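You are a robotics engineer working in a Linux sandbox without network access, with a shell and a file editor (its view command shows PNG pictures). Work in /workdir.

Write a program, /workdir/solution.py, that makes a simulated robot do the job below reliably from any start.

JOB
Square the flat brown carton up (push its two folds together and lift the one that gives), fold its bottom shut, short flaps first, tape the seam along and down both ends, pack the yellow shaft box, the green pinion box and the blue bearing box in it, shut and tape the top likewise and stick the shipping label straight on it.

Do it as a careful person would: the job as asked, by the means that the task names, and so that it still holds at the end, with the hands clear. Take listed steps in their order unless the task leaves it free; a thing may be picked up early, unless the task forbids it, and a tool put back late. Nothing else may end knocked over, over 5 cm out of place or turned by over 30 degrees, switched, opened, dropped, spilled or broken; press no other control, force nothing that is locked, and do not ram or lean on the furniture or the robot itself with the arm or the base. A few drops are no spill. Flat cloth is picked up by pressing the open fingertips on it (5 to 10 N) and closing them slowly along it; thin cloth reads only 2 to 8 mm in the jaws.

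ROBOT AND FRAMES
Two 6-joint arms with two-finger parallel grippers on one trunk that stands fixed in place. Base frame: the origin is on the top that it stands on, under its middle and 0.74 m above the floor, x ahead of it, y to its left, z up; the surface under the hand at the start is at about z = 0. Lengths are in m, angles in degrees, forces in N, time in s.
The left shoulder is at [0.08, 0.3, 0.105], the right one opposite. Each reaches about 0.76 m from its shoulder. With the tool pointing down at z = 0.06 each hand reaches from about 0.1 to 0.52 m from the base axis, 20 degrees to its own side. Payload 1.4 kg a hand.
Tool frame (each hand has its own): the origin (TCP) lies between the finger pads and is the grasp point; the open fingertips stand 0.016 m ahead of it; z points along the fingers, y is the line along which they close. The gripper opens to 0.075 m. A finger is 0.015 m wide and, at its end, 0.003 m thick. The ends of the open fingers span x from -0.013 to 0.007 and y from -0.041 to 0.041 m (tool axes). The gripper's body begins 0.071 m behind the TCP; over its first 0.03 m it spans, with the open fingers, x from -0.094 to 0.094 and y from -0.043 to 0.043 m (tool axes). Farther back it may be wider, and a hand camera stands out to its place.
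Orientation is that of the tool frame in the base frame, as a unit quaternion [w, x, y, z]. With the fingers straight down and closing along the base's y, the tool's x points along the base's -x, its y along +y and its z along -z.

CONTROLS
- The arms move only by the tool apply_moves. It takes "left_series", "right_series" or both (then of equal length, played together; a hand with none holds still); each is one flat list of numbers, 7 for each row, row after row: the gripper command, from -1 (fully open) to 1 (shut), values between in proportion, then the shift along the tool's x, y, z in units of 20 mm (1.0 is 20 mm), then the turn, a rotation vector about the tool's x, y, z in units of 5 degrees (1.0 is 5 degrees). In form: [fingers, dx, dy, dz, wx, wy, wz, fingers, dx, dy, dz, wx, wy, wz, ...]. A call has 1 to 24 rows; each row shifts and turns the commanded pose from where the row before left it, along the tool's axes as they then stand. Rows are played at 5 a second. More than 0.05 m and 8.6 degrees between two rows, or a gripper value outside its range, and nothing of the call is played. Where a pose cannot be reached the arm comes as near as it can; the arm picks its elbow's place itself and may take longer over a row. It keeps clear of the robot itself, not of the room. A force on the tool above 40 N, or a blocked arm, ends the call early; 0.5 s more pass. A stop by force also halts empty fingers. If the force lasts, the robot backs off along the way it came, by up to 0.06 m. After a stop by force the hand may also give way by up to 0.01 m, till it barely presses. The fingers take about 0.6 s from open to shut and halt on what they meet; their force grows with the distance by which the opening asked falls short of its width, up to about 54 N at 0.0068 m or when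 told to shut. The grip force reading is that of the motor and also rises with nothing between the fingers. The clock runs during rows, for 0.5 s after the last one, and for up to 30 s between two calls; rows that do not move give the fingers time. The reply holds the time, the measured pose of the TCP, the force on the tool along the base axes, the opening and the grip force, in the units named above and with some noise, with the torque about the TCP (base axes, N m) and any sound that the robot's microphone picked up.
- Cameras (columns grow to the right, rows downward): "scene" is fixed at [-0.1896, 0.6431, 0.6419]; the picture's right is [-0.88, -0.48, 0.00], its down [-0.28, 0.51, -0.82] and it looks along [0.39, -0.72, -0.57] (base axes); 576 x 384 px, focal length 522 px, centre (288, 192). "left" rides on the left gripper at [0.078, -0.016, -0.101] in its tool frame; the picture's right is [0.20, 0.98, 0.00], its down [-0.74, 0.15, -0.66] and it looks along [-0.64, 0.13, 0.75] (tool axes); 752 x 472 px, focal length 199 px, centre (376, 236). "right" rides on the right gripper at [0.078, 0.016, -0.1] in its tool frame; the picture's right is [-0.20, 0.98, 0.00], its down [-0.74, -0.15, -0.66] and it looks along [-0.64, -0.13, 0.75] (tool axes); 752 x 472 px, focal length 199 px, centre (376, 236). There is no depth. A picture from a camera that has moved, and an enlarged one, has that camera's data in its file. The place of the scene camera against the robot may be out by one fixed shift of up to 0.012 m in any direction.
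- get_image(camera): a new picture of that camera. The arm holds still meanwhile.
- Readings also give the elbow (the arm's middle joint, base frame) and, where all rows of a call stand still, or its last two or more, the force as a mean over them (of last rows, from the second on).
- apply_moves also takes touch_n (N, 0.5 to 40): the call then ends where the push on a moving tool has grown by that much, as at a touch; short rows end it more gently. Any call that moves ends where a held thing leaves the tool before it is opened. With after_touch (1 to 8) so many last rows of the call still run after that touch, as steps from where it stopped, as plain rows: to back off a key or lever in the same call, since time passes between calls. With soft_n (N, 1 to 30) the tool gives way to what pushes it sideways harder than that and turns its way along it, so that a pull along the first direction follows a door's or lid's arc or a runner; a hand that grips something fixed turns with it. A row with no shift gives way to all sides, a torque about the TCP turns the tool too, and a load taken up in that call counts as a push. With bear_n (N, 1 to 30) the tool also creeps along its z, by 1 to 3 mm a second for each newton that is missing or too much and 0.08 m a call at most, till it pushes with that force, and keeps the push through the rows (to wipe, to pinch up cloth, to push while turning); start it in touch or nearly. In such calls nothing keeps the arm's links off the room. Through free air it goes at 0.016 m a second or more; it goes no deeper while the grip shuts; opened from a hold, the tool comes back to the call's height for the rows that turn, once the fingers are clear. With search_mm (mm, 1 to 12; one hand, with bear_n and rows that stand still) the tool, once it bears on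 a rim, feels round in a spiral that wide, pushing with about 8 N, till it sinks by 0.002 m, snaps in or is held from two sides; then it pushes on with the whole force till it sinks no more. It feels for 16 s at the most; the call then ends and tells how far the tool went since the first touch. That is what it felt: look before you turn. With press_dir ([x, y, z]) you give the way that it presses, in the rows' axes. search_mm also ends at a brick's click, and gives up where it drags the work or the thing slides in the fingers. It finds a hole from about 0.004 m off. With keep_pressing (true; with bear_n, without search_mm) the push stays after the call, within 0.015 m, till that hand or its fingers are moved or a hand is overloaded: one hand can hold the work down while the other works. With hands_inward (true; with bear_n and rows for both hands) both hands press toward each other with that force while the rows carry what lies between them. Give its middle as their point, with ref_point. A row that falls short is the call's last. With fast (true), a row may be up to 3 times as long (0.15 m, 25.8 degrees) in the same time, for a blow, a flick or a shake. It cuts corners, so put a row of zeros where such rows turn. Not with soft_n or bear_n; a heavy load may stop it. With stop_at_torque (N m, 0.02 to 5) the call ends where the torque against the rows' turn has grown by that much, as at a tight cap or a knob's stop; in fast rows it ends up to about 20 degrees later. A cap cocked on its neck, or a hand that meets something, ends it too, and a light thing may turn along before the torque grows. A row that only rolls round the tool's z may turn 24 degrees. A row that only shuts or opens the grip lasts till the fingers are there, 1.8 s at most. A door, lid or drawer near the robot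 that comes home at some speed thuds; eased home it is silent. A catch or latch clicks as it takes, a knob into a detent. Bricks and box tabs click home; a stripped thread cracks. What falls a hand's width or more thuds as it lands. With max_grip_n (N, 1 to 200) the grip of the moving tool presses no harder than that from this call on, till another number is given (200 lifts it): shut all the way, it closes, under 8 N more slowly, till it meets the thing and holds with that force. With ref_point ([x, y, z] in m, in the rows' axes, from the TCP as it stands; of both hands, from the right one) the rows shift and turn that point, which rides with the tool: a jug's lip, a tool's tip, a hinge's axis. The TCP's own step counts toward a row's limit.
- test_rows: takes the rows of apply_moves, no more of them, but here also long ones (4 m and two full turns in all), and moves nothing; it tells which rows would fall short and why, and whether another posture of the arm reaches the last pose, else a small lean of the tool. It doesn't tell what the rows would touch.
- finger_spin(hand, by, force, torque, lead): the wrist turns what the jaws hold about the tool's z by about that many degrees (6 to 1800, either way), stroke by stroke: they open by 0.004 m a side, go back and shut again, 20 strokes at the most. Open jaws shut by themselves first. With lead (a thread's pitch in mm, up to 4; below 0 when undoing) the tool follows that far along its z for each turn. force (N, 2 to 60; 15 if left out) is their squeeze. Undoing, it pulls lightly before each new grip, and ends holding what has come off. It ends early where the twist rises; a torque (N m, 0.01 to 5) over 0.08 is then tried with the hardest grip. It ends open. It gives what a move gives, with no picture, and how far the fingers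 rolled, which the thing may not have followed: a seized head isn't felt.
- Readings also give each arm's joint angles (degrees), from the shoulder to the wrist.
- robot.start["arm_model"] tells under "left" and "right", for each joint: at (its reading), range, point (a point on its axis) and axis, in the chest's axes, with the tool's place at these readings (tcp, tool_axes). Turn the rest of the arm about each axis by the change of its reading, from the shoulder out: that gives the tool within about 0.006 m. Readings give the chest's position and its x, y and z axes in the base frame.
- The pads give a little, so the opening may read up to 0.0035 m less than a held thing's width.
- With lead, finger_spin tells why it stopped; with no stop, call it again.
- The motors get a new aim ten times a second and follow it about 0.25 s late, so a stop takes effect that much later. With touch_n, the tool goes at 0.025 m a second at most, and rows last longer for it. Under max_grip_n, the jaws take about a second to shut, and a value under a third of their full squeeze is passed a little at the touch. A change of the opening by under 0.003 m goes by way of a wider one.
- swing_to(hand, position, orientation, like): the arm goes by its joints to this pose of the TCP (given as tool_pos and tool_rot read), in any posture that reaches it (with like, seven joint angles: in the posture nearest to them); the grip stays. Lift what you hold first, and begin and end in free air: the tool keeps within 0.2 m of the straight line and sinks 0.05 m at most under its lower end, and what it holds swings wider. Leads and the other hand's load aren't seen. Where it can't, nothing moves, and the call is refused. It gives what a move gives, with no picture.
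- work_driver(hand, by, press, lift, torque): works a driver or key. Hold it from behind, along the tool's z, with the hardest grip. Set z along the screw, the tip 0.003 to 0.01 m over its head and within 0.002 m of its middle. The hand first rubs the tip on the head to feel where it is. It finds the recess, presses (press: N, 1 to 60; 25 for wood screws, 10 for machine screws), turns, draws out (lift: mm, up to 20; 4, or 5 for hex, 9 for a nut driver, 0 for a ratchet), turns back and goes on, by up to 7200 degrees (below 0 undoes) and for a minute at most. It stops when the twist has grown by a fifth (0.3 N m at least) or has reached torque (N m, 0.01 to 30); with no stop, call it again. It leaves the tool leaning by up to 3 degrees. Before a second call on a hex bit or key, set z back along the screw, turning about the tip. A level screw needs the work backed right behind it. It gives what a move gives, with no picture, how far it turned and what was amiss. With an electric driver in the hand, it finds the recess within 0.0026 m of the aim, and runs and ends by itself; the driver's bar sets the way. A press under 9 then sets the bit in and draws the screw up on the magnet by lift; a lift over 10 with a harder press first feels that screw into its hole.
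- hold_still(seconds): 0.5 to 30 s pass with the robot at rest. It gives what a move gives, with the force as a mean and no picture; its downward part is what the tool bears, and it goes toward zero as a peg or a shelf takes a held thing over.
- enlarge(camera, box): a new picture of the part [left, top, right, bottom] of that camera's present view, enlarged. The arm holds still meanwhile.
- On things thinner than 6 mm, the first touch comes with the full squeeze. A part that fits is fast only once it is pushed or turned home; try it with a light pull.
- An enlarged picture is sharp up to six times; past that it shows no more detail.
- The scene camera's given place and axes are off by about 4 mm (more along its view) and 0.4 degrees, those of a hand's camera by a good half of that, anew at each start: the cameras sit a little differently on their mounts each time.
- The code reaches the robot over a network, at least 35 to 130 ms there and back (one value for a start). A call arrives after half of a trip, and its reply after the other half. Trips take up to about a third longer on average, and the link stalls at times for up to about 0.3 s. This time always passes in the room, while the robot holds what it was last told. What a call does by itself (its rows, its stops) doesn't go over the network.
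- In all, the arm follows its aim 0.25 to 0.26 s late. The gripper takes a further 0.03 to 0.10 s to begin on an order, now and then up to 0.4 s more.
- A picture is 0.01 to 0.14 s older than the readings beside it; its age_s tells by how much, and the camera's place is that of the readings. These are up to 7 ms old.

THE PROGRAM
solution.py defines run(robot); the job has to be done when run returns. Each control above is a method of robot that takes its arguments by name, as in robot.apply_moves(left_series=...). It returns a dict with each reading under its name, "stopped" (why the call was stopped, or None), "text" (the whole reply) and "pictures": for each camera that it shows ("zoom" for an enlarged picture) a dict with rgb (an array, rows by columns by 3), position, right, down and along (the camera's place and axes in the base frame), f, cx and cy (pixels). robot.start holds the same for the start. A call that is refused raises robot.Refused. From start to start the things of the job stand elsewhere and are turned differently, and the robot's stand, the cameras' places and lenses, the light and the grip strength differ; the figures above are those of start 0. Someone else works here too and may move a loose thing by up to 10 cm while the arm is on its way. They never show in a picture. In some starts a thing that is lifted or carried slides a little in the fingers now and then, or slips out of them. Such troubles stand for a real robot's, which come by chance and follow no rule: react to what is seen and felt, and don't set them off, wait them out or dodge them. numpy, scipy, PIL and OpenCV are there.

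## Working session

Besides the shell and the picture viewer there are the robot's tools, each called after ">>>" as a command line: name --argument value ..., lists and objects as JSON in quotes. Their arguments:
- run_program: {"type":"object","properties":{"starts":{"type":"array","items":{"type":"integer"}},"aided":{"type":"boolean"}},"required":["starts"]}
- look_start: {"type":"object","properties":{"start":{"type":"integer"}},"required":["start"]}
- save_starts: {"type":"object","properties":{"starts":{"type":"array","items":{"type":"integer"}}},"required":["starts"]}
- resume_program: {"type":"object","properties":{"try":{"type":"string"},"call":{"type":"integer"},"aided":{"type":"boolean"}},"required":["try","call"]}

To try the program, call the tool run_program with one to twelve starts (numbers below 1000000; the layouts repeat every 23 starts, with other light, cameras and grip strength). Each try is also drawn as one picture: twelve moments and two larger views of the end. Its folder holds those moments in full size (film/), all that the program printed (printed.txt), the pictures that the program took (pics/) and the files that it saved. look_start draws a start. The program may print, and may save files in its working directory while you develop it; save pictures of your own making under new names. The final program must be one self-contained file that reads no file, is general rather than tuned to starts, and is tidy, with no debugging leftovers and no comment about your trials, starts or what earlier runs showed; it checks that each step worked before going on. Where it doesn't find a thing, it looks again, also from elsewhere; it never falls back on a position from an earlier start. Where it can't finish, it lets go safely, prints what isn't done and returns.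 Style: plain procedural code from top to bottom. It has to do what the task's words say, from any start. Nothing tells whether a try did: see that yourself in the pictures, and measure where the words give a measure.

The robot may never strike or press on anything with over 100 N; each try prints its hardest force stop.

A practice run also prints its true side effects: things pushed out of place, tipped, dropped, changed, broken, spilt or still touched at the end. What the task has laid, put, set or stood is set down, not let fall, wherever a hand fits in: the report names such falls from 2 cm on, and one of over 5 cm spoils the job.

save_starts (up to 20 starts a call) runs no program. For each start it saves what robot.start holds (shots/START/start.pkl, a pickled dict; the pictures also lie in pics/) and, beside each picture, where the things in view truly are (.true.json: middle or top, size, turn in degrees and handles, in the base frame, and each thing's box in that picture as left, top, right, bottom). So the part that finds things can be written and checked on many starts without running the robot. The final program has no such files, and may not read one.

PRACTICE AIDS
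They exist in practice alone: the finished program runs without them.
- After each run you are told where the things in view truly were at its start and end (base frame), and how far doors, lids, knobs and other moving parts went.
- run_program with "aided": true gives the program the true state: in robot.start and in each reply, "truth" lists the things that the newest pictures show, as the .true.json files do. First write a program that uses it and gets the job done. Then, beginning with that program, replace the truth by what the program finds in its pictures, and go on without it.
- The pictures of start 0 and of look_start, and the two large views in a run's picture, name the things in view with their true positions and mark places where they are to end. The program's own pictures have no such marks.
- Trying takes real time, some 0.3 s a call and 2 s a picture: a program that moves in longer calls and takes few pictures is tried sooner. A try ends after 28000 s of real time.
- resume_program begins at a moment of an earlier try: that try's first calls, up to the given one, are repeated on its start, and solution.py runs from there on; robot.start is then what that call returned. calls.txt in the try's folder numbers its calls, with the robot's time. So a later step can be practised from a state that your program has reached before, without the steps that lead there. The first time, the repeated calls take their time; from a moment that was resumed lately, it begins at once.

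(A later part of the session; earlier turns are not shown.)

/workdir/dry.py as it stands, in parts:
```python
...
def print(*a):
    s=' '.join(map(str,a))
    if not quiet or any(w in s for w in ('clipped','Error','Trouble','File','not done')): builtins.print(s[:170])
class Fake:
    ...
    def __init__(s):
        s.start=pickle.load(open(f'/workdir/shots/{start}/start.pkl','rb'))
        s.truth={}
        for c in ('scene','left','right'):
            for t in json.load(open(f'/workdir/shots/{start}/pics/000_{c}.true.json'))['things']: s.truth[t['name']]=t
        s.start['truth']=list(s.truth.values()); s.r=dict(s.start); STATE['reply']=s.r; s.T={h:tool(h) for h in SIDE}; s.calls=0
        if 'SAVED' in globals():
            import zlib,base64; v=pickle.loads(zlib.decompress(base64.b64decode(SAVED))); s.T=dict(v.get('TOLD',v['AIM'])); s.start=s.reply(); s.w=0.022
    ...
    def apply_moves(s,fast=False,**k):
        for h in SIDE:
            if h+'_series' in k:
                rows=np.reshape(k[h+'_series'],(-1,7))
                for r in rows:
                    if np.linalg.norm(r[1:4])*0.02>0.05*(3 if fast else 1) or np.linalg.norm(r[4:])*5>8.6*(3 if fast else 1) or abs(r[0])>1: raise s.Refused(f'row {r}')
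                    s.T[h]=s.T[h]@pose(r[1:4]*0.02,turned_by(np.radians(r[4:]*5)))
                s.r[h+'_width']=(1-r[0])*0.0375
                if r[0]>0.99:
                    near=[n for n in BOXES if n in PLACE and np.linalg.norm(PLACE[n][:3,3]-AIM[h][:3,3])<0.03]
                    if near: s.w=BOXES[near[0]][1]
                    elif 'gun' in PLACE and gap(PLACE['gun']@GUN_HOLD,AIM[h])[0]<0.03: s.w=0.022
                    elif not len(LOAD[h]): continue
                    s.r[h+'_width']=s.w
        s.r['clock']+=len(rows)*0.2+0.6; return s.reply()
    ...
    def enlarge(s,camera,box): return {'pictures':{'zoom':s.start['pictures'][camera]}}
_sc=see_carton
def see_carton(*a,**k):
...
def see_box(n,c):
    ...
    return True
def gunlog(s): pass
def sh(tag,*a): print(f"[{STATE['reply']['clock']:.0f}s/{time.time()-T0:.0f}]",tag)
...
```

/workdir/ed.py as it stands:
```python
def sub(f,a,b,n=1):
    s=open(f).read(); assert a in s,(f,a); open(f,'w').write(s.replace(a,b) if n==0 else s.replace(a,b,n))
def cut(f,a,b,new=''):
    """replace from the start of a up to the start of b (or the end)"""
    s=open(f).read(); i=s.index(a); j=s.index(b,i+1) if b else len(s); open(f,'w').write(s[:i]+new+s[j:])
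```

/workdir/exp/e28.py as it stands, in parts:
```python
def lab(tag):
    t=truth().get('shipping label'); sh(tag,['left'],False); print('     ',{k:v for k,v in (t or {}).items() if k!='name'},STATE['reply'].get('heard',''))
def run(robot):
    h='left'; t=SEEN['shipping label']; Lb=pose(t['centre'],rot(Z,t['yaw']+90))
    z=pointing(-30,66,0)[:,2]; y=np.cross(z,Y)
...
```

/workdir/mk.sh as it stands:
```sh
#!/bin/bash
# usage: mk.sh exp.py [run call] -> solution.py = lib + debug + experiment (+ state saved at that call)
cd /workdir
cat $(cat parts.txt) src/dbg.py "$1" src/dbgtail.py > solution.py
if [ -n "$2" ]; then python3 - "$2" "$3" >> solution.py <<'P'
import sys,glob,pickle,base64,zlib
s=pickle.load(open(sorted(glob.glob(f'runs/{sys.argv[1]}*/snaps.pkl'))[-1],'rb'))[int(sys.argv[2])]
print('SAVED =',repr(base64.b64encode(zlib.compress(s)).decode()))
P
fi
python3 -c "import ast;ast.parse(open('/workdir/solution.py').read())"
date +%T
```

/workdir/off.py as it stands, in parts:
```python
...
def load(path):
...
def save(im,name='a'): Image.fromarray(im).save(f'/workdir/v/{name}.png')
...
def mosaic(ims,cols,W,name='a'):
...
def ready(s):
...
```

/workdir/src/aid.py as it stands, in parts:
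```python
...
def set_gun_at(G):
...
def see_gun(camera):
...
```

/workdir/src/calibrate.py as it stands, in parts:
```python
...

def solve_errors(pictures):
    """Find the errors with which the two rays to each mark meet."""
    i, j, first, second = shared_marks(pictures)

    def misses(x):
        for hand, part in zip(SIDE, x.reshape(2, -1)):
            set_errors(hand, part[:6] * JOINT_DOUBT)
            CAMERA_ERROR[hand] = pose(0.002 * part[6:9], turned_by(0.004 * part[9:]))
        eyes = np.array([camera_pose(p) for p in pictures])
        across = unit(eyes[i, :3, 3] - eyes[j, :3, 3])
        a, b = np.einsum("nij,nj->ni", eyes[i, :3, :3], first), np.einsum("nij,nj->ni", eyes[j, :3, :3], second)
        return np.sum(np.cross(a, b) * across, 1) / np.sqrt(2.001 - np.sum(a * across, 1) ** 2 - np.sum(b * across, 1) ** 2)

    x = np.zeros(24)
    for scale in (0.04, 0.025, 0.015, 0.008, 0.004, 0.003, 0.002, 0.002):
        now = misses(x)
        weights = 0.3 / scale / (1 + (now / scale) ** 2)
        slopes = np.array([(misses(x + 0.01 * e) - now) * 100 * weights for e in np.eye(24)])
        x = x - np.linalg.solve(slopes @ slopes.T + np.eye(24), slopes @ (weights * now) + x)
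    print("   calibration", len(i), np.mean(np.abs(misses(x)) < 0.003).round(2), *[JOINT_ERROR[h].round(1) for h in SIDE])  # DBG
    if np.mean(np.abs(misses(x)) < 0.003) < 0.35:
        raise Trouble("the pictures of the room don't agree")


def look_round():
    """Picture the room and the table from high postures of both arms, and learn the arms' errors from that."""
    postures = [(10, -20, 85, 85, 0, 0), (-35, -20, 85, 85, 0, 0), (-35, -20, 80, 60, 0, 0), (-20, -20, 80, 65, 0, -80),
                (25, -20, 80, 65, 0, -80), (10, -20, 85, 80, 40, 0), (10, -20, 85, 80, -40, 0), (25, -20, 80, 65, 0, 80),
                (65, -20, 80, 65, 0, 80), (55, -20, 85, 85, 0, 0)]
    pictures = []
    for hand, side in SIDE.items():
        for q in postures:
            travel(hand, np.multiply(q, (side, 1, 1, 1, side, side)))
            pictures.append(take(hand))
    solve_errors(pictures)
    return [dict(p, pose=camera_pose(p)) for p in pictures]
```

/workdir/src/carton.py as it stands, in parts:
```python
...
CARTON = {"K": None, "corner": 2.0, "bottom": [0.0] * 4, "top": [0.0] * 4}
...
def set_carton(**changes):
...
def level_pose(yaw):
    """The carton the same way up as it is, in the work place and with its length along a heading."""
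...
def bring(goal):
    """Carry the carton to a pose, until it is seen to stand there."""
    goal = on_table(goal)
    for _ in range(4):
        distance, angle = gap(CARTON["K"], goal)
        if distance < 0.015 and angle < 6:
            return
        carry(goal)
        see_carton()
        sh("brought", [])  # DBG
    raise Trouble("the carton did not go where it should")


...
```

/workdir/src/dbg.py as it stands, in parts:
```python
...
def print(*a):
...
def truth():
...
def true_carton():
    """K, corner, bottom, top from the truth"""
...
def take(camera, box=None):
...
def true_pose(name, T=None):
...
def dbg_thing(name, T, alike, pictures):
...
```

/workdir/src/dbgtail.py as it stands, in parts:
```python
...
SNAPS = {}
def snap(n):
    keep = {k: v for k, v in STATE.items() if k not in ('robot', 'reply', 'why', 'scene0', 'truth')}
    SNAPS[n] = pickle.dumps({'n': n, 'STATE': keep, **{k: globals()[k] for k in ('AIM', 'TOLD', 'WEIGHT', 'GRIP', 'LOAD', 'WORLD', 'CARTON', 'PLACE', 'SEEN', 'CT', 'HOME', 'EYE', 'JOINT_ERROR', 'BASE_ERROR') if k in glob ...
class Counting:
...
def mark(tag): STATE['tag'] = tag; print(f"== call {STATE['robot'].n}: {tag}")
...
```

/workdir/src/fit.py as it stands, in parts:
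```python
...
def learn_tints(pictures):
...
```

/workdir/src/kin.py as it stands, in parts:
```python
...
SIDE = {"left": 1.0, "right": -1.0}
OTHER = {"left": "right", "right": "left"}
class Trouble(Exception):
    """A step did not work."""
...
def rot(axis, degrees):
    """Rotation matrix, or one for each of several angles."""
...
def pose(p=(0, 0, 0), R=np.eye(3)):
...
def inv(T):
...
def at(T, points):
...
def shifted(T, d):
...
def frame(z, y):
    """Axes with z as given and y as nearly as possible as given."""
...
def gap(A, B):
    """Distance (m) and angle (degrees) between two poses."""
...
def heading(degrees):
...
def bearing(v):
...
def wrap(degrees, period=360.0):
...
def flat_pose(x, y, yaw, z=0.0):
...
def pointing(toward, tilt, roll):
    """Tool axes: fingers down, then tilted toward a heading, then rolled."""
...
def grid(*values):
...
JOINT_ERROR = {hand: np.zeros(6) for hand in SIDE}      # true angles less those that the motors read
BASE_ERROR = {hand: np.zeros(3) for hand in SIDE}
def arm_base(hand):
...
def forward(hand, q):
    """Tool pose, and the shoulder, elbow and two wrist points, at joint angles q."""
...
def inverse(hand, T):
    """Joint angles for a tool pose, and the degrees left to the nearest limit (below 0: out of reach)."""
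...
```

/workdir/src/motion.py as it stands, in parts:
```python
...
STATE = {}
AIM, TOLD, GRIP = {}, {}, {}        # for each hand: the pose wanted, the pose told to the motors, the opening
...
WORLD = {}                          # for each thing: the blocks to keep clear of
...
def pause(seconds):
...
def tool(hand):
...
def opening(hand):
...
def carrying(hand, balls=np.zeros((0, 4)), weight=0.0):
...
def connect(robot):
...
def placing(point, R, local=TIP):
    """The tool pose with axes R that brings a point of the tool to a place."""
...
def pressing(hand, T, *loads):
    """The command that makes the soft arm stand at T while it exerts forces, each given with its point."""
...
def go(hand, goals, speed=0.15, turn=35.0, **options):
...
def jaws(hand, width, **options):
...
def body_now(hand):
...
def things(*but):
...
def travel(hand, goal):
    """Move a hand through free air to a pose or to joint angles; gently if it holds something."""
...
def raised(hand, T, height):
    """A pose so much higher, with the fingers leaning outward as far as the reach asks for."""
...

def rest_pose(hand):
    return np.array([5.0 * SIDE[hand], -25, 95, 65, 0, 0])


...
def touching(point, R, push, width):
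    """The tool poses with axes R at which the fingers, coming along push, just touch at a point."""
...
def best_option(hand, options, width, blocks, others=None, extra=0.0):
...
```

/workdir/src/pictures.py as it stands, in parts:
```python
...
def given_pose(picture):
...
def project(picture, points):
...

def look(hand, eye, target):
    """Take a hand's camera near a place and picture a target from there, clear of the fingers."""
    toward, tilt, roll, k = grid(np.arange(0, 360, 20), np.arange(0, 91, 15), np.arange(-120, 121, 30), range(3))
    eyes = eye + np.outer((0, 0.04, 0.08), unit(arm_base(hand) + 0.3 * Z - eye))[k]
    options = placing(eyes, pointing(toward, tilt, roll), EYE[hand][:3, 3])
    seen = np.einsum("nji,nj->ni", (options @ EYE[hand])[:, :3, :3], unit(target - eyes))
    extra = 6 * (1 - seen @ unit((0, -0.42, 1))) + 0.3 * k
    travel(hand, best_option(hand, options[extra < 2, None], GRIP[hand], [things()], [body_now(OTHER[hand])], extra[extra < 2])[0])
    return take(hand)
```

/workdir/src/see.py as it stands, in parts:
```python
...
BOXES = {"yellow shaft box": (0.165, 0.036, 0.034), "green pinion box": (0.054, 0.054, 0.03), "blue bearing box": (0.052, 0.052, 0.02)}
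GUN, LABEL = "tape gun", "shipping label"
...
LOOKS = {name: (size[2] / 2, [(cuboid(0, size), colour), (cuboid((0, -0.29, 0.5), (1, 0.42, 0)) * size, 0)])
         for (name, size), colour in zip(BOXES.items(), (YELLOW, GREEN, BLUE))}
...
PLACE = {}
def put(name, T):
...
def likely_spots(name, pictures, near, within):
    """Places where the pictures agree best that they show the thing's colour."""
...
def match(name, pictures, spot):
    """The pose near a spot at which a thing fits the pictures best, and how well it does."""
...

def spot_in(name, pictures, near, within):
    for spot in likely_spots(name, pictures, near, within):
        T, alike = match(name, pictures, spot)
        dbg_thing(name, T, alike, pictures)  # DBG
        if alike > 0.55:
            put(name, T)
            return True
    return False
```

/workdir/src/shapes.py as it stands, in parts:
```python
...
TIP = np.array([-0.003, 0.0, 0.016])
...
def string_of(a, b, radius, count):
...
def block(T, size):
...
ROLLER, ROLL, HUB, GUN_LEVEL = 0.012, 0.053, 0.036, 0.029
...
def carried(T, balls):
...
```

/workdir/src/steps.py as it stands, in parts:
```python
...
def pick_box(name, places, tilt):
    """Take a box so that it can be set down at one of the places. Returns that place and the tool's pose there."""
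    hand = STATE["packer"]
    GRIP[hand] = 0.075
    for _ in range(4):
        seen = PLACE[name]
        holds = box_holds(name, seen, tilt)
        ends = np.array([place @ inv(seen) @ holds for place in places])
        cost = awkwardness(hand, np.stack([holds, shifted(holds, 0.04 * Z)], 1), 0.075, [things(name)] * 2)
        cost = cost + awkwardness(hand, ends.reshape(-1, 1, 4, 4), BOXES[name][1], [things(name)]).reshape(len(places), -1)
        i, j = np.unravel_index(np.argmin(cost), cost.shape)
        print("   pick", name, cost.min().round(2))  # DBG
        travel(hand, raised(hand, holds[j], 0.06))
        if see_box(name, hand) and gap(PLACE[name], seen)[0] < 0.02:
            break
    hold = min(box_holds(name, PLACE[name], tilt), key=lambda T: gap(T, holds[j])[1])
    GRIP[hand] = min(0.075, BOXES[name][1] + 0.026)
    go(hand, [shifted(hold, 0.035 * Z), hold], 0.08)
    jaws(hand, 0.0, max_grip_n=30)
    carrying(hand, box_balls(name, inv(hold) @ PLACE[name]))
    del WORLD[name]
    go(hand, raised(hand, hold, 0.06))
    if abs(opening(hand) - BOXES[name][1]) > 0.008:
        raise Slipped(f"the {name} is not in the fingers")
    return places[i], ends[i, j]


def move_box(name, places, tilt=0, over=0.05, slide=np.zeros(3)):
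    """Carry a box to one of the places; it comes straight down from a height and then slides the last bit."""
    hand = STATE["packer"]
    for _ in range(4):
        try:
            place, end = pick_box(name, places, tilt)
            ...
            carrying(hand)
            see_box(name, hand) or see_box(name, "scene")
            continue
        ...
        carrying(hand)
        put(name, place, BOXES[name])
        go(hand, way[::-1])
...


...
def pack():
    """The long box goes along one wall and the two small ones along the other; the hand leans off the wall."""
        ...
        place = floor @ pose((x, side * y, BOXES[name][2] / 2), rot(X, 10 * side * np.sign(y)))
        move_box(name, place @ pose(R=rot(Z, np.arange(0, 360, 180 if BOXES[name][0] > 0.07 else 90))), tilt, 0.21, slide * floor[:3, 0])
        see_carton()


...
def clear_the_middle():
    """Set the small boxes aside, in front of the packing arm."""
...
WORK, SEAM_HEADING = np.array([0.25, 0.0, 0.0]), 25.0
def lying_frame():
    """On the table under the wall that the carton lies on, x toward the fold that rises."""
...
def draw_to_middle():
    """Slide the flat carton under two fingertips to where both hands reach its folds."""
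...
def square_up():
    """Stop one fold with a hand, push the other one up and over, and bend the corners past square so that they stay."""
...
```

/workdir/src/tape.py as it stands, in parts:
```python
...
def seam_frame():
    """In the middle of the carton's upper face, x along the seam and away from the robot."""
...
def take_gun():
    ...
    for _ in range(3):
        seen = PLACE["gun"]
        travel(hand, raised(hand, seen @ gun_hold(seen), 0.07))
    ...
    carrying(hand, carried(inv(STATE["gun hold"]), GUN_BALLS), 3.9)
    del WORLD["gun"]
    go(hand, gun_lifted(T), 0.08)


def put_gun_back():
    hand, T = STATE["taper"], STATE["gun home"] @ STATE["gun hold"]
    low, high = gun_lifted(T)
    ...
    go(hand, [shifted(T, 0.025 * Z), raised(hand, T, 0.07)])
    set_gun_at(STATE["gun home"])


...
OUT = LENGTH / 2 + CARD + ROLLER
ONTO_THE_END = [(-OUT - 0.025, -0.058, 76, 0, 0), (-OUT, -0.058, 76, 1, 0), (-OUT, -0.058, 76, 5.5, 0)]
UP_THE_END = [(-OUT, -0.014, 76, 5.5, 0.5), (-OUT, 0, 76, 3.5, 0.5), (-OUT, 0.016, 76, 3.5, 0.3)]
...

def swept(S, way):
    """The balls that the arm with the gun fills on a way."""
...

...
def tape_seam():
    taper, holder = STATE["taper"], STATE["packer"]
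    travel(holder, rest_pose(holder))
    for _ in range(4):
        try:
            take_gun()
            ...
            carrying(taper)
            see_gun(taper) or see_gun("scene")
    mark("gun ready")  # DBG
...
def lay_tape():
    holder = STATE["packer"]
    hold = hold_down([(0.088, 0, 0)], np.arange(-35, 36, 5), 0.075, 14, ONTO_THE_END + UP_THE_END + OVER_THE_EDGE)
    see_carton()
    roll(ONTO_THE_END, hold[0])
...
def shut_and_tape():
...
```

```bash
cd /workdir && cat > /tmp/m.py <<'E'
exec(open('/workdir/off.py').read())
P,T=ready(5)
for h in SIDE: JOINT_ERROR[h]*=0; BASE_ERROR[h]*=0
q=np.column_stack(grid(range(-30,41,10),range(-60,11,10),range(50,131,10),range(40,81,10),range(-70,31,10),range(-110,11,10))).astype(float)
h='left'; Tq=forward(h,q)[0]; C=Tq@EYE[h]
pts=np.column_stack(grid(np.linspace(0.1,0.4,4),np.linspace(-0.14,0.14,3),np.linspace(0,0.28,4)))
s=np.einsum('nji,nkj->nki',C[:,:3,:3],pts-C[:,None,:3,3]); uv=s[...,:2]/np.maximum(s[...,2:],1e-3)*199+(376,236)
m=~P[0]['robot']; m=np.pad(m,1); u=np.clip(uv[...,0]+1,0,753).astype(int); v=np.clip(uv[...,1]+1,0,473).astype(int); vis=m[v,u].mean(1)
ok=inverse(h,Tq)[1]>5
for ymin in (0.22,0.26,0.3):
  for zmin in (0.3,0.36,0.42):
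    c=vis*ok*(Tq[:,1,3]>ymin)*(C[:,2,3]>zmin)-np.abs(q[:,3:]).sum(1)/5000
    for k in np.argsort(-c)[:2]: print(ymin,zmin,q[k],C[k,:3,3].round(2),Tq[k,:3,3].round(2),vis[k].round(2))
E
python3 /tmp/m.py
```

```text
0.22 0.3 [ -10.  -40.  100.   80.  -30. -100.] [0.23 0.34 0.34] [0.24 0.22 0.3 ] 0.92
0.22 0.3 [-20. -30.  80.  80. -10. -70.] [0.21 0.35 0.39] [0.27 0.24 0.37] 0.9
0.22 0.36 [-20. -30.  80.  80. -10. -70.] [0.21 0.35 0.39] [0.27 0.24 0.37] 0.9
0.22 0.36 [-10. -30.  80.  80. -20. -80.] [0.22 0.36 0.4 ] [0.27 0.25 0.37] 0.88
0.22 0.42 [   0.  -10.   60.   80.  -40. -100.] [0.34 0.35 0.44] [0.36 0.23 0.43] 0.85
0.22 0.42 [   0.  -30.   80.   80.  -40. -110.] [0.27 0.35 0.43] [0.28 0.22 0.4 ] 0.85
0.26 0.3 [-10. -40. 100.  80. -10. -40.] [0.12 0.34 0.3 ] [0.22 0.27 0.27] 0.85
0.26 0.3 [  40.  -10.   80.   80.  -70. -110.] [0.31 0.48 0.34] [0.37 0.37 0.37] 0.88
0.26 0.36 [ 10. -30.  80.  80. -40. -90.] [0.23 0.38 0.39] [0.28 0.26 0.39] 0.85
0.26 0.36 [  20.  -30.   80.   80.  -50. -100.] [0.24 0.4  0.41] [0.29 0.28 0.41] 0.85
0.26 0.42 [  30.  -10.   60.   80.  -60. -100.] [0.31 0.45 0.44] [0.36 0.33 0.45] 0.85
0.26 0.42 [  20.  -10.   60.   80.  -60. -110.] [0.34 0.41 0.45] [0.37 0.28 0.46] 0.85
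0.3 0.3 [  40.  -10.   80.   80.  -70. -110.] [0.31 0.48 0.34] [0.37 0.37 0.37] 0.88
0.3 0.3 [  30.   10.   70.   60.  -70. -100.] [0.45 0.5  0.31] [0.49 0.38 0.34] 0.85
0.3 0.36 [  30.  -10.   60.   80.  -60. -100.] [0.31 0.45 0.44] [0.36 0.33 0.45] 0.85
0.3 0.36 [  30.  -10.   70.   80.  -60. -100.] [0.32 0.45 0.38] [0.37 0.34 0.4 ] 0.85
0.3 0.42 [  30.  -10.   60.   80.  -60. -100.] [0.31 0.45 0.44] [0.36 0.33 0.45] 0.85
0.3 0.42 [  20.  -20.   50.   80.  -40. -100.] [0.22 0.41 0.53] [0.29 0.31 0.52] 0.83
```

```bash
cd /workdir && cat > /tmp/m.py <<'E'
exec(open('/workdir/off.py').read())
P,T=ready(0)
a=P[11]['rgb'][::-1,::-1][180:472,250:640]
P,T=ready(5); b=P[22]['rgb']
ims=[a,b]
f=sorted(glob.glob('runs/057*/*.png')); print(f, sorted(glob.glob('runs/057*/film/*')))
mosaic(ims,2,700)
E
python3 /tmp/m.py
```

```text
['runs/057_start5/film.png'] ['runs/057_start5/film/00_548s.png', 'runs/057_start5/film/01_548s.png', 'runs/057_start5/film/02_548s.png', 'runs/057_start5/film/03_567s.png', 'runs/057_start5/film/04_567s.png', 'runs/057_start5/film/05_567s.png', 'runs/057_start5/film/06_567s.png', 'runs/057_start5/film/07_567s.png', 'runs/057_start5/film/08_567s.png', 'runs/057_start5/film/09_587s.png', 'runs/057_start5/film/10_587s.png', 'runs/057_start5/film/11_587s.png']
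```

View /workdir/v/a.png

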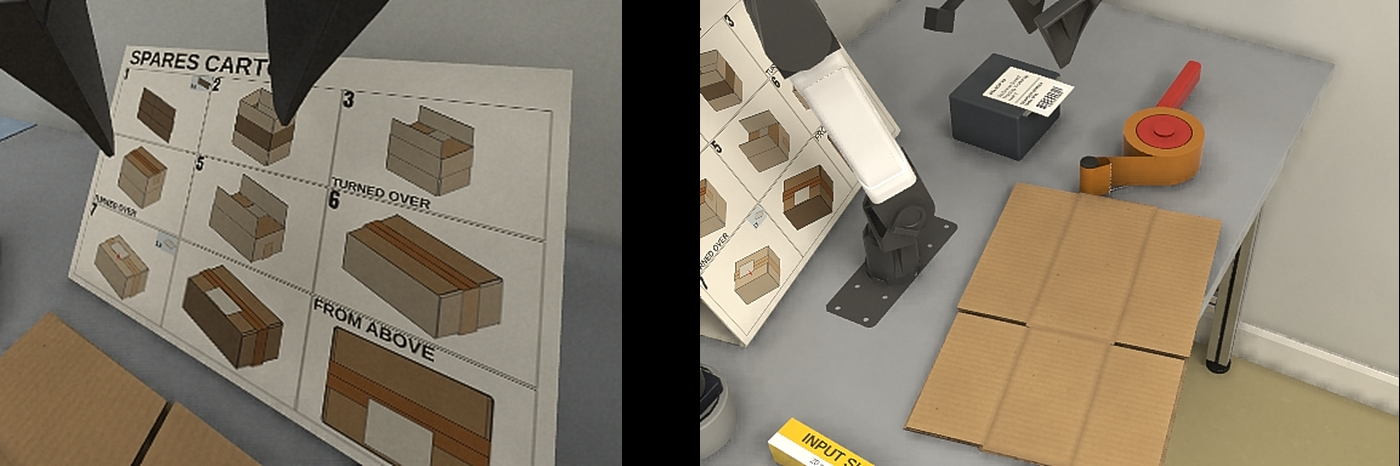

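```bash
cd /workdir && cat runs/057_start5/log.txt | cut -c1-200; cat runs/057_start5/printed.txt | tail -5; python3 -c "
from PIL import Image
im=Image.open('runs/057_start5/film.png'); print(im.size); w,h=im.size; im.crop((0,int(h*0.58),w,h)).save('v/a.png')"; cat runs/053_start5/log.txt | tail -48 | cut -c1-170
```

```text
   TEXT 560 2.15 times; it has an f, cx and cy of its own
[567s/39] above: l[0.251 -0.057 0.183] e[5 2 -2] 0d F[-1 -3 1]
      (array([ 19., -44.,  54.]), 1, 37, [0.13, 0.187]) 
[569s/44] 0.055: l[0.251 -0.056 0.161] e[4 3 1] 0d F[0 -1 1]
      (array([ 20., -43.,  33.]), 1, 37, [0.109, 0.166]) 
[570s/47] 0.043: l[0.247 -0.057 0.15 ] e[5 4 2] 0d F[-1 -1 0]
      (array([ 19., -42.,  25.]), 1, 31, [0.105, 0.155]) 
[571s/50] 0.028: l[0.242 -0.06 0.134] e[6 4 1] 0d F[1 0 1]
      (array([ 17., -42.,  17.]), 1, 20, [0.105, 0.139]) 
[572s/53] 0.01: l[0.238 -0.063 0.115] e[6 3 0] 0d F[1 0 0]
      (array([ 14., -43.,   7.]), 1, 0, [0.105, 0.12]) 
== call 310: laid
   option right 6 cost 0.07 margin 34 room 0.027
[577s/64] pressed: l[0.238 -0.063 0.115] e[6 3 0] 0d F[1 -1 0] r[0.278 -0.043 0.109] e[12 17 27] 7d F[0 0 9]
      (array([ 14., -43.,   7.]), 1, 0, [0.105, 0.12]) 
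== call 313: pressed
[578s/68] open: l[0.238 -0.063 0.114] e[6 3 -1] 0d F[1 1 0]
      (array([ 13., -43.,   5.]), 1, 0, [0.105, 0.115]) 
[580s/72] back 0.01: l[0.228 -0.067 0.119] e[5 3 -1] 0d F[0 2 0]
      (array([ 13., -44.,  -0.]), 1, 0, [0.105, 0.105]) 
[581s/75] back 0.02: l[0.219 -0.072 0.121] e[5 3 -2] 0d F[2 3 0]
      (array([ 13., -44.,  -0.]), 1, 0, [0.105, 0.105]) 
[582s/79] back 0.04: l[0.2 -0.08 0.126] e[3 3 -3] 1d F[2 2 0]
      (array([ 13., -44.,  -0.]), 1, 0, [0.105, 0.105]) 
[584s/84] free: l[0.2 -0.081 0.127] e[3 3 -2] 0d F[1 2 0]
      (array([ 13., -43.,  -0.]), 1, 0, [0.105, 0.105]) 
[587s/88] end: l[0.2 -0.081 0.127] e[3 3 -2] 0d F[1 2 0]
      (array([ 13., -43.,  -0.]), 1, 0, [0.105, 0.105]) 
== call 324: end
(1280, 1000)
   pick blue bearing box 0.75
[400s/169] low: r[0.275 -0.023 0.028] e[-1 0 -2] 0d F[0 1 1] w0.0516 | K[0.247 -0.003 0.053] yaw-155 up+z~0 c89 b[90,90,90,90] t[1,1,1,2?]
   set blue bearing box [ 0.276 -0.022  0.022] {'centre': [0.277, -0.025, 0.016], 'yaw': 25.0, 'tilt': 5}
== call 218: packed
   pair 2097 1327 cost 3.40 0.41 room 0.043
[420s/199] bent: l[0.3 0.046 0.065] e[-7 -12 19] 4d F[-5 0 7] r[0.186 -0.063 0.044] e[17 16 12] 6d F[4 1 6] | K[0.246 -0.002 0.052] yaw-155 up+z~0 c89 b[90,90,90,90] t[15
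[422s/203] held: l[0.293 0.048 0.062] e[14 -22 32] 7d F[1 -1 13] r[0.194 -0.052 0.141] e[-1 2 -6] 1d F[1 0 0] | K[0.246 -0.002 0.052] yaw-155 up+z~0 c89 b[90,90,90,90] t[
   option right 857 cost 0.17 margin 32 room 0.027
[431s/218] bent: l[0.293 0.048 0.062] e[14 -22 32] 7d F[-1 -1 13] r[0.259 -0.035 0.154] e[9 0 14] 4d F[1 -4 5] | K[0.246 -0.002 0.052] yaw-155 up+z~0 c89 b[90,90,90,90] t
[435s/223] free: l[0.306 0.05 0.158] e[2 -2 3] 1d F[2 -1 2] r[0.285 -0.085 0.17 ] e[-3 2 -6] 0d F[0 1 -1] | K[0.246 -0.002 0.052] yaw-154 up+z~0 c89 b[90,90,90,90] t[90,2
== call 228: short flaps
   pair 1487 983 cost 0.21 0.13 room 0.033
[447s/244] bent: l[0.24 0.009 0.112] e[10 -21 29] 7d F[0 0 5] r[0.254 -0.015 0.111] e[7 13 21] 6d F[0 0 6] | K[0.246 -0.002 0.052] yaw-154 up+z~0 c89 b[90?,90?,90?,90?] t
[448s/247] free: l[0.217 0.059 0.174] e[1 -2 0] 1d F[2 0 -1] r[0.266 -0.045 0.158] e[-2 -1 -6] 0d F[-1 1 0] | K[0.247 -0.002 0.052] yaw-154 up+z~0 c89 b[90?,90?,90?,90?] 
== call 235: long flaps
   stop: stopped in row 20 (left hand): the arm was blocked; the commanded pose is now the measured one
== call 246: gun ready
   option right 162 cost 1.23 margin 57 room 0.001
[484s/311] hold: r[0.321 0.032 0.107] e[42 56 80] 21d F[0 -3 14] | K[0.246 -0.003 0.052] yaw-155 up+z~0 c89 b[90?,90?,90?,90?] t[90,90,90,90]
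#249 d[-1 -2 1] a76 err[-3 7 -2] K[-0 -0] 0 
#250 d[4 -2 -2] a77 err[-4 6 -1] K[-0 -0] 0 
#251 d[7 -0 -3] a77 err[-5 6 -0] K[-0 -0] 0 rip
#252 d[8 1 -8] a78 err[-6 6 -2] K[-0 -0] 0 snap, rip
#253 d[8 0 -6] a78 err[-6 7 -1] K[-0 -0] 0 
#254 d[22 -0 -4] a79 err[-5 6 -1] K[-0 -0] 0 
#255 d[-1 -2 0] a76 err[-4 6 -1] K[-0 -0] 0 
#256 d[-4 1 -2] a75 err[-3 6 2] K[-0 -0] 0 rip
#257 d[-5 0 -3] a77 err[-3 5 3] K[-0 -0] 0 rip
   option right 130 cost 0.49 margin 28 room 0.022
[503s/367] hold: r[0.3 -0.049 0.108] e[11 31 47] 13d F[1 0 13] | K[0.246 -0.003 0.052] yaw-155 up+z~0 c89 b[90?,90?,90?,90?] t[90,90,90,90]
#261 d[-5 0 -5] a67 err[-3 4 4] K[0 -0] 0 rip, rip
#262 d[-8 -1 -7] a52 err[-2 4 6] K[0 -0] 0 rip, rip
#263 d[-6 -1 -8] a39 err[-2 3 7] K[0 -0] 0 rip
#264 d[-5 -4 -7] a34 err[-1 3 5] K[0 -0] 0 
#265 d[-2 -6 -10] a32 err[-1 3 5] K[0 -0] 0 
#266 d[-2 -6 -3] a28 err[-1 2 5] K[0 -0] 0 
#267 d[-8 -4 -2] a25 err[3 4 5] K[-5 -0] 1 rip
#268 d[-8 -4 -0] a23 err[2 4 6] K[-5 -0] 1 rip
#269 d[-8 -4 1] a25 err[3 5 5] K[-6 -0] 1 snap, rip
#270 d[-7 -5 -3] a43 err[2 4 4] K[-6 -0] 1 
#271 d[-4 -8 4] a50 err[3 5 5] K[-6 -0] 1 
#272 d[ 5 -11 10] a59 err[3 5 5] K[-6 -0] 1 
#273 d[10 -15 17] a67 err[3 5 5] K[-6 -0] 1 
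#274 d[-5 -6 -2] a66 err[-2 3 4] K[-6 -0] 1 
#275 d[-3 -3 -5] a57 err[-1 3 3] K[-6 -0] 1 snap
   settle left 0.015 1.2
== call 284: taped
== call 285: end
```

View /workdir/v/a.png

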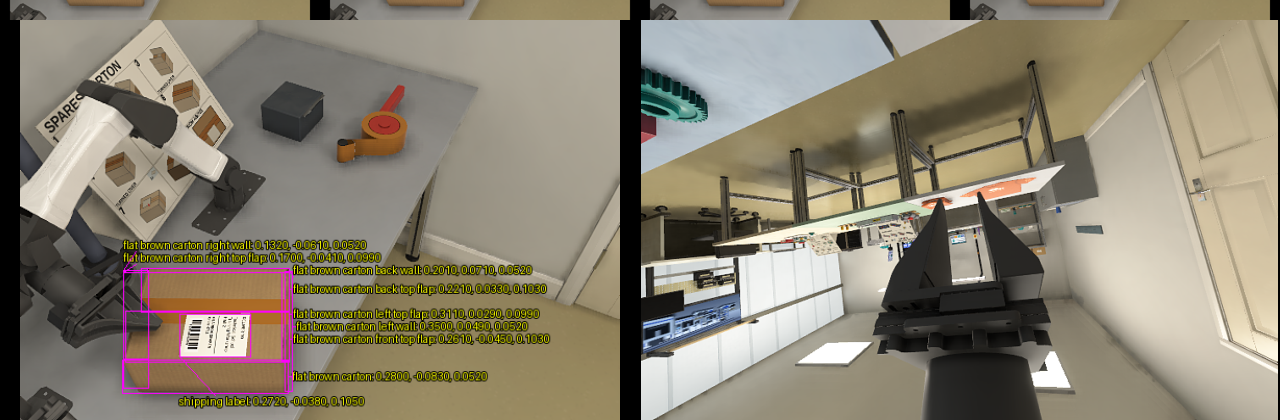

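```bash
cd /workdir && cat > /tmp/e.py <<'E'
exec(open('/workdir/ed.py').read())
sub('src/motion.py','''    return np.array([5.0 * SIDE[hand], -25, 95, 65, 0, 0])''','''    """High beside the work place, with the camera looking at it."""
    return mirrored(hand, (20, -25, 75, 80, -50, -100))''')
sub('src/motion.py','def rest_pose(hand):','''def mirrored(hand, q):
    """A posture of the left arm, or its like for the right one."""
    return np.multiply(q, (SIDE[hand], 1, 1, 1, SIDE[hand], SIDE[hand]))


def rest_pose(hand):''')
cut('src/calibrate.py','    postures = [','    solve_errors(pictures)\n    return','''    postures = [(10, -20, 85, 85, 0, 0), (55, -20, 85, 85, 0, 0), (65, -20, 80, 65, 0, 80), (25, -20, 80, 65, 0, 80),
                (10, -20, 85, 80, 40, 0), (10, -20, 85, 80, -40, 0), (-35, -20, 85, 85, 0, 0), (-35, -20, 80, 60, 0, 0),
                (-20, -20, 80, 65, 0, -80), (25, -20, 80, 65, 0, -80), rest_pose("left")]
    pictures = []
    for hand in SIDE:
        for q in postures:
            travel(hand, mirrored(hand, q))
            pictures.append(take(hand))
''')
sub('src/pictures.py','def look(hand, eye, target):','''def scene_near(place, size):
    """The scene camera's picture, enlarged round a place."""
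    whole = STATE["scene"]
    half = min(1.0, size / 2 * whole["f"] / whole["cy"] / np.linalg.norm(whole["pose"][:3, 3] - place)) * np.array([whole["cx"], whole["cy"]])
    middle = np.clip(project(whole, place), half, np.array(whole["rgb"].shape[1::-1]) - half)
    return take("scene", [*(middle - half).clip(0), *(middle + half)])


def overview():
    """Pictures of the work place from all three cameras, with the hands out of the way."""
    for hand in SIDE:
        travel(hand, rest_pose(hand))
    return [take(hand) for hand in SIDE] + [scene_near(WORK + 0.08 * Z, 0.55)]


def look(hand, eye, target):''')
cut('src/see.py','def spot_in(',None,'''def spot_in(name, pictures, near, within):
    """Look for a thing in some pictures, and note its place if it is there."""
    found, best = None, 0.45
    for spot in likely_spots(name, pictures, near, within):
        T, alike = match(name, pictures, spot)
        dbg_thing(name, T, alike, pictures)  # DBG
        if alike > best:
            found, best = T, alike
        if best > 0.65:
            break
    if found is not None:
        put(name, found)
    return found is not None


def search(name, hand, near):
    """Look for a thing round a place, from one side after the other."""
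    inward = bearing(arm_base(hand) - near)
    for around, within in ((0, 0.2), (70, 0.25), (-70, 0.3), (180, 0.35)):
        pictures = [look(hand, near * (1, 1, 0) + 0.12 * heading(inward + around) + 0.3 * Z, near), scene_near(near, 2 * within)]
        if spot_in(name, pictures[:1], near, within) or spot_in(name, pictures[1:], near, within):
            return
    raise Trouble(f"the {name} is nowhere to be seen")


def still_there(name, hand):
    """Look at a thing from where the hand is, else from elsewhere. Tells whether it has kept its place."""
    before = PLACE[name]
    near = at(before, LOOKS[name][1][0][0].mean(0))
    if spot_in(name, [take(hand)], near, 0.12):
        return gap(PLACE[name], before)[0] < 0.02
    search(name, hand, near)
    return False


def survey():
    """Learn the errors of the arms and the cameras, and where everything is."""
    WORLD["behind"] = [block(pose((-0.3, 0, 0.13)), (0.42, 2, 0.27))]
    pictures = look_round()
    mark("calibrated")  # DBG
    STATE["scene"] = take("scene")
    learn_tints(pictures + [STATE["scene"]])
    if not spot_in(GUN, pictures, np.zeros(3), 0.9):
        raise Trouble("the tape gun is nowhere to be seen")
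    STATE["gun home"], STATE["taper"] = PLACE[GUN], "left" if PLACE[GUN][1, 3] > 0 else "right"
    STATE["packer"] = OTHER[STATE["taper"]]
    for name, hand, near in [(LABEL, STATE["taper"], PLACE[GUN][:3, 3])] + [(name, STATE["packer"], 0.2 * X) for name in BOXES]:
        if not spot_in(name, pictures, near, 0.4):
            search(name, hand, near)
    see_carton()


def see_carton():
    overview()
    c = true_carton()  # DBG
    set_carton(K=c['K'], corner=c['corner'], bottom=list(c['bottom']), top=list(c['top']))  # DBG
''')
s=open('src/steps.py').read()
s=s.replace('if see_box(name, hand) and gap(PLACE[name], seen)[0] < 0.02:','if still_there(name, hand):').replace('see_box(name, hand) or see_box(name, "scene")','search(name, hand, tool(hand)[:3, 3] * (1, 1, 0))').replace('put(name, place, BOXES[name])','put(name, place)')
s=s.replace('''tilt, 0.21, slide * floor[:3, 0])
        see_carton()''','''tilt, 0.21, slide * floor[:3, 0])
    see_carton()''')
open('src/steps.py','w').write(s)
s=open('src/tape.py').read()
s=s.replace('PLACE["gun"]','PLACE[GUN]').replace('WORLD["gun"]','WORLD[GUN]').replace('if see_gun(hand) and gap(PLACE[GUN], seen)[0] < 0.02:','if still_there(GUN, hand):').replace('set_gun_at(STATE["gun home"])','put(GUN, STATE["gun home"])').replace('see_gun(taper) or see_gun("scene")','search(GUN, taper, tool(taper)[:3, 3] * (1, 1, 0))')
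s=s.replace('''    travel(holder, rest_pose(holder))
    see_carton()
    put_gun_back()''','''    put_gun_back()
    see_carton()''').replace('''OVER_THE_EDGE)
    see_carton()''','OVER_THE_EDGE)').replace('''0.08)
    see_carton()
    hold =''','''0.08)
    hold =''')
open('src/tape.py','w').write(s)
cut('src/tape.py','ONTO_THE_END = ','def swept','''ONTO_THE_END = [(-OUT - 0.025, -0.042, 76, 0, 0), (-OUT, -0.042, 76, 1, 0), (-OUT, -0.042, 76, 6.5, 0)]
UP_THE_END = [(-OUT, -0.004, 76, 6.5, 0.5), (-OUT, 0.002, 76, 3.5, 0.5), (-OUT, 0.016, 76, 3.5, 0.3)]
OVER_THE_EDGE = [(-OUT + 0.028, ROLLER, 76, 0, -1), (-OUT + 0.028, ROLLER, 76, 0.3, -6.5), (-0.07, ROLLER, 78, 0.5, -7)]
ALONG_THE_SEAM = [(0, ROLLER, 68, 0.5, -7), (0.06, ROLLER, 54, 0.5, -7), (0.12, ROLLER, 40, 0.3, -6.5)]
DOWN_THE_END = [(OUT - ROLLER, ROLLER, 35, 0, -2.5), (OUT + 0.008, 0.004, 32, 0, -1), (OUT + 0.006, -0.012, 28, 0, -0.5),
                (OUT, -0.014, 25, -6.5, -0.5), (OUT, -0.048, 27, -6.5, -0.5)]
CUT_OFF = [(OUT, -0.046, slope, -4, 0) for slope in (45, 53, 60, 66)]


''')
open('src/label.py','w').write('''

# ---------------------------------------------------------------- the label

PINCH, PINCH_SLOPE = np.array([-0.037, -0.003, 0.0]), 27.0      # where it is taken, and how the jaws bend it there


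def take_label():
    """Pinch the end that stands out from the feeder. Returns the tool's pose against that end."""
    hand = STATE["taper"]
    z = pointing(-30 * SIDE[hand], 66, 0)[:, 2]
    holds = np.array([placing(PINCH, frame(z, s * np.cross(z, Y))) for s in (1, -1)])
    GRIP[hand] = 0.03
    search(LABEL, hand, PLACE[LABEL][:3, 3])
    T = best_option(hand, (PLACE[LABEL] @ holds)[:, None], 0.03, [things(LABEL)])[0]
    travel(hand, shifted(T, -0.035 * T[:3, 2]))
    take(hand); scene_near(T[:3, 3], 0.3)  # DBG
    go(hand, T, 0.04)
    jaws(hand, 0.0, max_grip_n=200)
    out = -PLACE[LABEL][:3, 0]
    go(hand, [raised(hand, shifted(T, d * out), height) for d, height in ((0.02, 0.02), (0.03, 0.04), (0.04, 0.08))], 0.03)
    held = inv(PLACE[LABEL] @ pose(PINCH, rot(Y, PINCH_SLOPE))) @ T
    carrying(hand, carried(inv(held), np.vstack([string_of((0, y, 0), (0.08, y, -0.015), 0.012, 4) for y in (-0.028, 0.028)])))
    take(hand); scene_near(T[:3, 3], 0.3); lab("lifted")  # DBG
    return held


def press_label(x, y):
    """Press the free hand's fingertips on a place of the top. Returns the way back."""
    hand = STATE["packer"]
    toward, tilt = grid(np.arange(70, 111, 10), np.arange(10, 41, 5))
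    options = seam_frame() @ touching(np.array([x, y, 0]), pointing(toward, tilt, 0), -Z, 0.03)
    high, low = best_option(hand, np.stack([shifted(options, 0.03 * Z), options], 1), 0.03, [things()] * 2, [body_now(OTHER[hand])] * 2)
    GRIP[hand] = 0.03
    travel(hand, high)
    go(hand, [low, pressing(hand, low, (at(low, TIP), -8 * Z))], 0.05)
    pause(1)
    lab("pressed")  # DBG
    return [low, high]


def stick_label():
    """Lay its free end on a flap, lower the rest, and press it on with the other hand before letting go."""
    hand, presser, S, y = STATE["taper"], STATE["packer"], seam_frame(), -0.045
    held = take_label()
    way = [S @ pose((x, y, z), rot(Y, PINCH_SLOPE)) @ held
           for x, z in ((-0.029, 0.08), (-0.029, 0.055), (-0.034, 0.043), (-0.041, 0.028), (-0.045, 0.01), (-0.055, 0.015), (-0.085, 0.024))]
    travel(hand, way[0])
    take(hand); scene_near(S[:3, 3], 0.35); lab("above")  # DBG
    go(hand, way[1:5], 0.03)
    carrying(hand)
    back = press_label(0.018, y)
    jaws(hand, 0.01)
    go(hand, way[5:], 0.03)
    travel(hand, rest_pose(hand))
    go(presser, back, 0.05)
    for aside in (-0.02, 0.02):
        go(presser, press_label(-0.018, y + aside), 0.05)
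    see_carton()
    lab("end")  # DBG
''')
open('src/dbg.py','a').write('''def lab(tag):
    t=truth().get('shipping label'); S=seam_frame()
    print('   label',tag,t and ((1000*at(inv(S),t['centre'])).round(), round(wrap(t['yaw']-bearing(S[:3,0]),90)), t['tilt'], t['foot_top_z']),STATE['reply'].get('heard',''), round(opening(STATE['taper']),4))
''')
sub('src/dbgtail.py',"'JOINT_ERROR', 'BASE_ERROR')","'JOINT_ERROR', 'BASE_ERROR', 'CAMERA_ERROR', 'TINT')")
sub('src/dbgtail.py',"    SNAPS[n] = ","    if 'scene' in keep: keep['scene'] = dict({k: v for k, v in keep['scene'].items() if np.size(v) < 50}, rgb=np.zeros((384, 576, 0)))\n    SNAPS[n] = ")
E
python3 /tmp/e.py; echo "src/kin.py src/shapes.py src/motion.py src/pictures.py src/calibrate.py src/fit.py src/see.py src/carton.py src/steps.py src/tape.py src/label.py" > parts.txt
cat > exp/e31.py <<'E'
def ends():
    S=seam_frame()
    look('right',at(S,(0.27,-0.1,0.12)),at(S,(0.1,0,-0.03))); look('left',at(S,(-0.2,0.17,0.12)),at(S,(-0.1,0,-0.03)))
def run(robot):
    connect(robot); survey(); mark('surveyed')
    clear_the_middle(); mark('cleared')
    draw_to_middle(); mark('drawn')
    square_up(); mark('squared')
    bring(pose(WORK,rot(Z,90)@rot(X,180))); mark('bottom up')
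    shut_and_tape(); ends()
    R0=level_pose(0)[:3,:3]
    bring(pose(WORK+0.05*X,rot(Y,90)@R0)); mark('on end')
    bring(pose(WORK,rot(Z,25)@rot(Y,180)@R0)); mark('upright')
    pack(); mark('packed')
    shut_and_tape(); ends()
    stick_label()
E
./mk.sh exp/e31.py; sed -n 1,12p exp/e8.py; grep -n "rot(Y" exp/e2[0-4].py | head; python3 -c "
import json,glob
for f in sorted(glob.glob('runs/058_start5/pics/*zoom*.json'))[:1]+['shots/3/pics/000_scene.json','shots/11/pics/000_scene.json']: print(json.load(open(f)))"
```

```text
03:05:52
def run(robot):
    connect(robot); survey(); find_boxes(); sh('start',[])
    clear_the_middle(); sh('cleared',[]); print({n:PLACE[n][:2,3].round(2) for n in BOXES})
    draw_to_middle(); square_up(); sh('squared',[])
    carry(pose(WORK,rot(Z,90)@rot(X,180)),False); see_carton(); sh('flipped'); pic()
    ang=np.arange(0,136,15.)
    tr,out=fold_plan('bottom',0,ang)
    for h in SIDE:
        GRIP[h]=0.0; travel(h,shifted(tr[h][0],0.03*out[h][0]))
    sh('ready')
    def to(ks): move({h:tr[h][ks] for h in SIDE},0.08)
    for k in (0,2,4,6,8,9):
exp/e24.py:4:    bring(pose(WORK+0.05*X,rot(Y,90)@R0)); mark('lying')
exp/e24.py:5:    bring(pose(WORK,rot(Z,25)@rot(Y,180)@R0)); mark('upright')
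{'position': [0.6249, -0.3682, 0.8549], 'right': [0.89, 0.4559, 0.0], 'down': [0.3319, -0.648, -0.6855], 'along': [-0.3125, 0.6101, -0.7281], 'f': 654.8, 'cx': 357.5, 'cy': 145.7, 'age_s': 0.126}
{'position': [0.494, -0.3398, 0.917], 'right': [0.9047, 0.426, 0.0], 'down': [0.3488, -0.7407, -0.5742], 'along': [-0.2446, 0.5195, -0.8187], 'f': 500.1, 'cx': 288.0, 'cy': 192.0, 'age_s': 0.081}
{'position': [0.8865, -0.7705, 1.4014], 'right': [0.7871, 0.6168, 0.0], 'down': [0.4719, -0.6023, -0.6438], 'along': [-0.3971, 0.5068, -0.7652], 'f': 527.5, 'cx': 288.0, 'cy': 192.0, 'age_s': 0.092}
```

```bash
cd /workdir && cat > /tmp/e.py <<'E'
exec(open('/workdir/ed.py').read())
cut('src/pictures.py','    whole = STATE["scene"]','def overview','''    whole = STATE["scene"]
    centre = np.array([whole["cx"], whole["cy"]])
    half = centre * min(1.0, size / 2 * whole["f"] / whole["cy"] / np.linalg.norm(whole["pose"][:3, 3] - place))
    middle = np.clip(project(whole, place), half, 2 * centre - half)
    return take("scene", [*(middle - half), *(middle + half)])


''')
sub('src/dbgtail.py',"dict({k: v for k, v in keep['scene'].items() if np.size(v) < 50}, rgb=np.zeros((384, 576, 0)))","{k: v for k, v in keep['scene'].items() if np.size(v) < 50}")
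cut('dry.py','_sc=see_carton','def gunlog','''def take(camera,box=None):
    p=dict(f.start0['pictures'][camera],camera=camera); p['pose']=given_pose(p); return p
def solve_errors(p): pass
def learn_tints(p): pass
def lab(t): pass
def see_carton(*a,**k):
    overview()
    if CARTON['K'] is None:
        c=true_carton(); return set_carton(K=c['K'],corner=c['corner'])
    who=sys._getframe(1).f_code.co_name; C=lying_frame()
    if who=='draw_to_middle': set_carton(K=sys._getframe(1).f_locals['goal']@inv(C)@CARTON['K'])
    if who=='square_up': set_carton(corner=88.,K=pose(C[:3,3]+0.089*Z,CARTON['K'][:3,:3]))
def spot_in(n,*a):
    if n not in PLACE: put(n,true_pose(n) if true_pose(n) is not None else flat_pose(0.3,-0.3,0,0.01))
    return True
''')
sub('dry.py',"'gun' in PLACE and gap(PLACE['gun']","GUN in PLACE and gap(PLACE[GUN]")
sub('dry.py',"        s.truth={}","        s.truth={}; s.start0=s.start")
E
python3 /tmp/e.py; ./mk.sh exp/e31.py; time python3 dry.py 7 | cut -c1-120 | grep -v "^   option\|^   pair\|squeeze\|half\|carried\|brought"
```

```text
03:06:01
== call 22: calibrated
== call 24: surveyed
   pick yellow shaft box 0.12
[49s/0] low
   set yellow shaft box [ 0.26  -0.37   0.017] {'centre': [0.212, -0.026, 0.017], 'yaw': -76.0, 'tilt': 0}
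   pick green pinion box 0.11
[62s/0] low
   set green pinion box [ 0.3   -0.3    0.015] {'centre': [0.277, -0.183, 0.015], 'yaw': 127.0, 'tilt': 0}
   pick blue bearing box 0.14
[73s/1] low
   set blue bearing box [ 0.22 -0.3   0.01] {'centre': [0.177, -0.158, 0.01], 'yaw': -85.0, 'tilt': 0}
== call 51: cleared
   touch [0.0181] False
   touch [0.0181] False
[94s/1] dragged
== call 62: drawn
   touch [0.0181] False
[107s/1] stop
   track left [231 231 231 217 201 187 171 169 169 169 169 169] [0.1 0.1 0.1 0.1 0.1 0.2 0.2 0.3 0.2 0.2 0.2 0.1]
   touch [0.0241] False
   touch [0.04] False
[117s/1] in
[118s/1] 2
[119s/1] 5
[120s/1] 10
[121s/1] 20
[122s/1] 32
[124s/1] 45
[125s/1] 60
[127s/1] 75
[140s/1] 136
[142s/1] back
== call 87: squared
Traceback (most recent call last):
  File "solution.py", line 1806, in run
  File "solution.py", line 1774, in run
  File "solution.py", line 1160, in bring
  File "solut
== call 87: end
7 clock 150 calls 87 cpu 2
real	0m2.134s
user	0m2.092s
sys	0m0.222s
```

```bash
cd /workdir && sed -i 's/builtins.print(s\[:170\])/builtins.print(s[:170] if "File" not in s else s)/' dry.py; python3 dry.py 7 | tail -14
```

```text
[142s/1] back
== call 87: squared
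   pair 1203 2085 cost 0.70 101.91 room 0.248
Traceback (most recent call last):
  File "solution.py", line 1806, in run
  File "solution.py", line 1774, in run
  File "solution.py", line 1160, in bring
  File "solution.py", line 1131, in carry
  File "solution.py", line 1124, in squeeze_plan
  File "solution.py", line 681, in best_pair
Trouble: the hands have no room

== call 87: end
7 clock 150 calls 87 cpu 2
```

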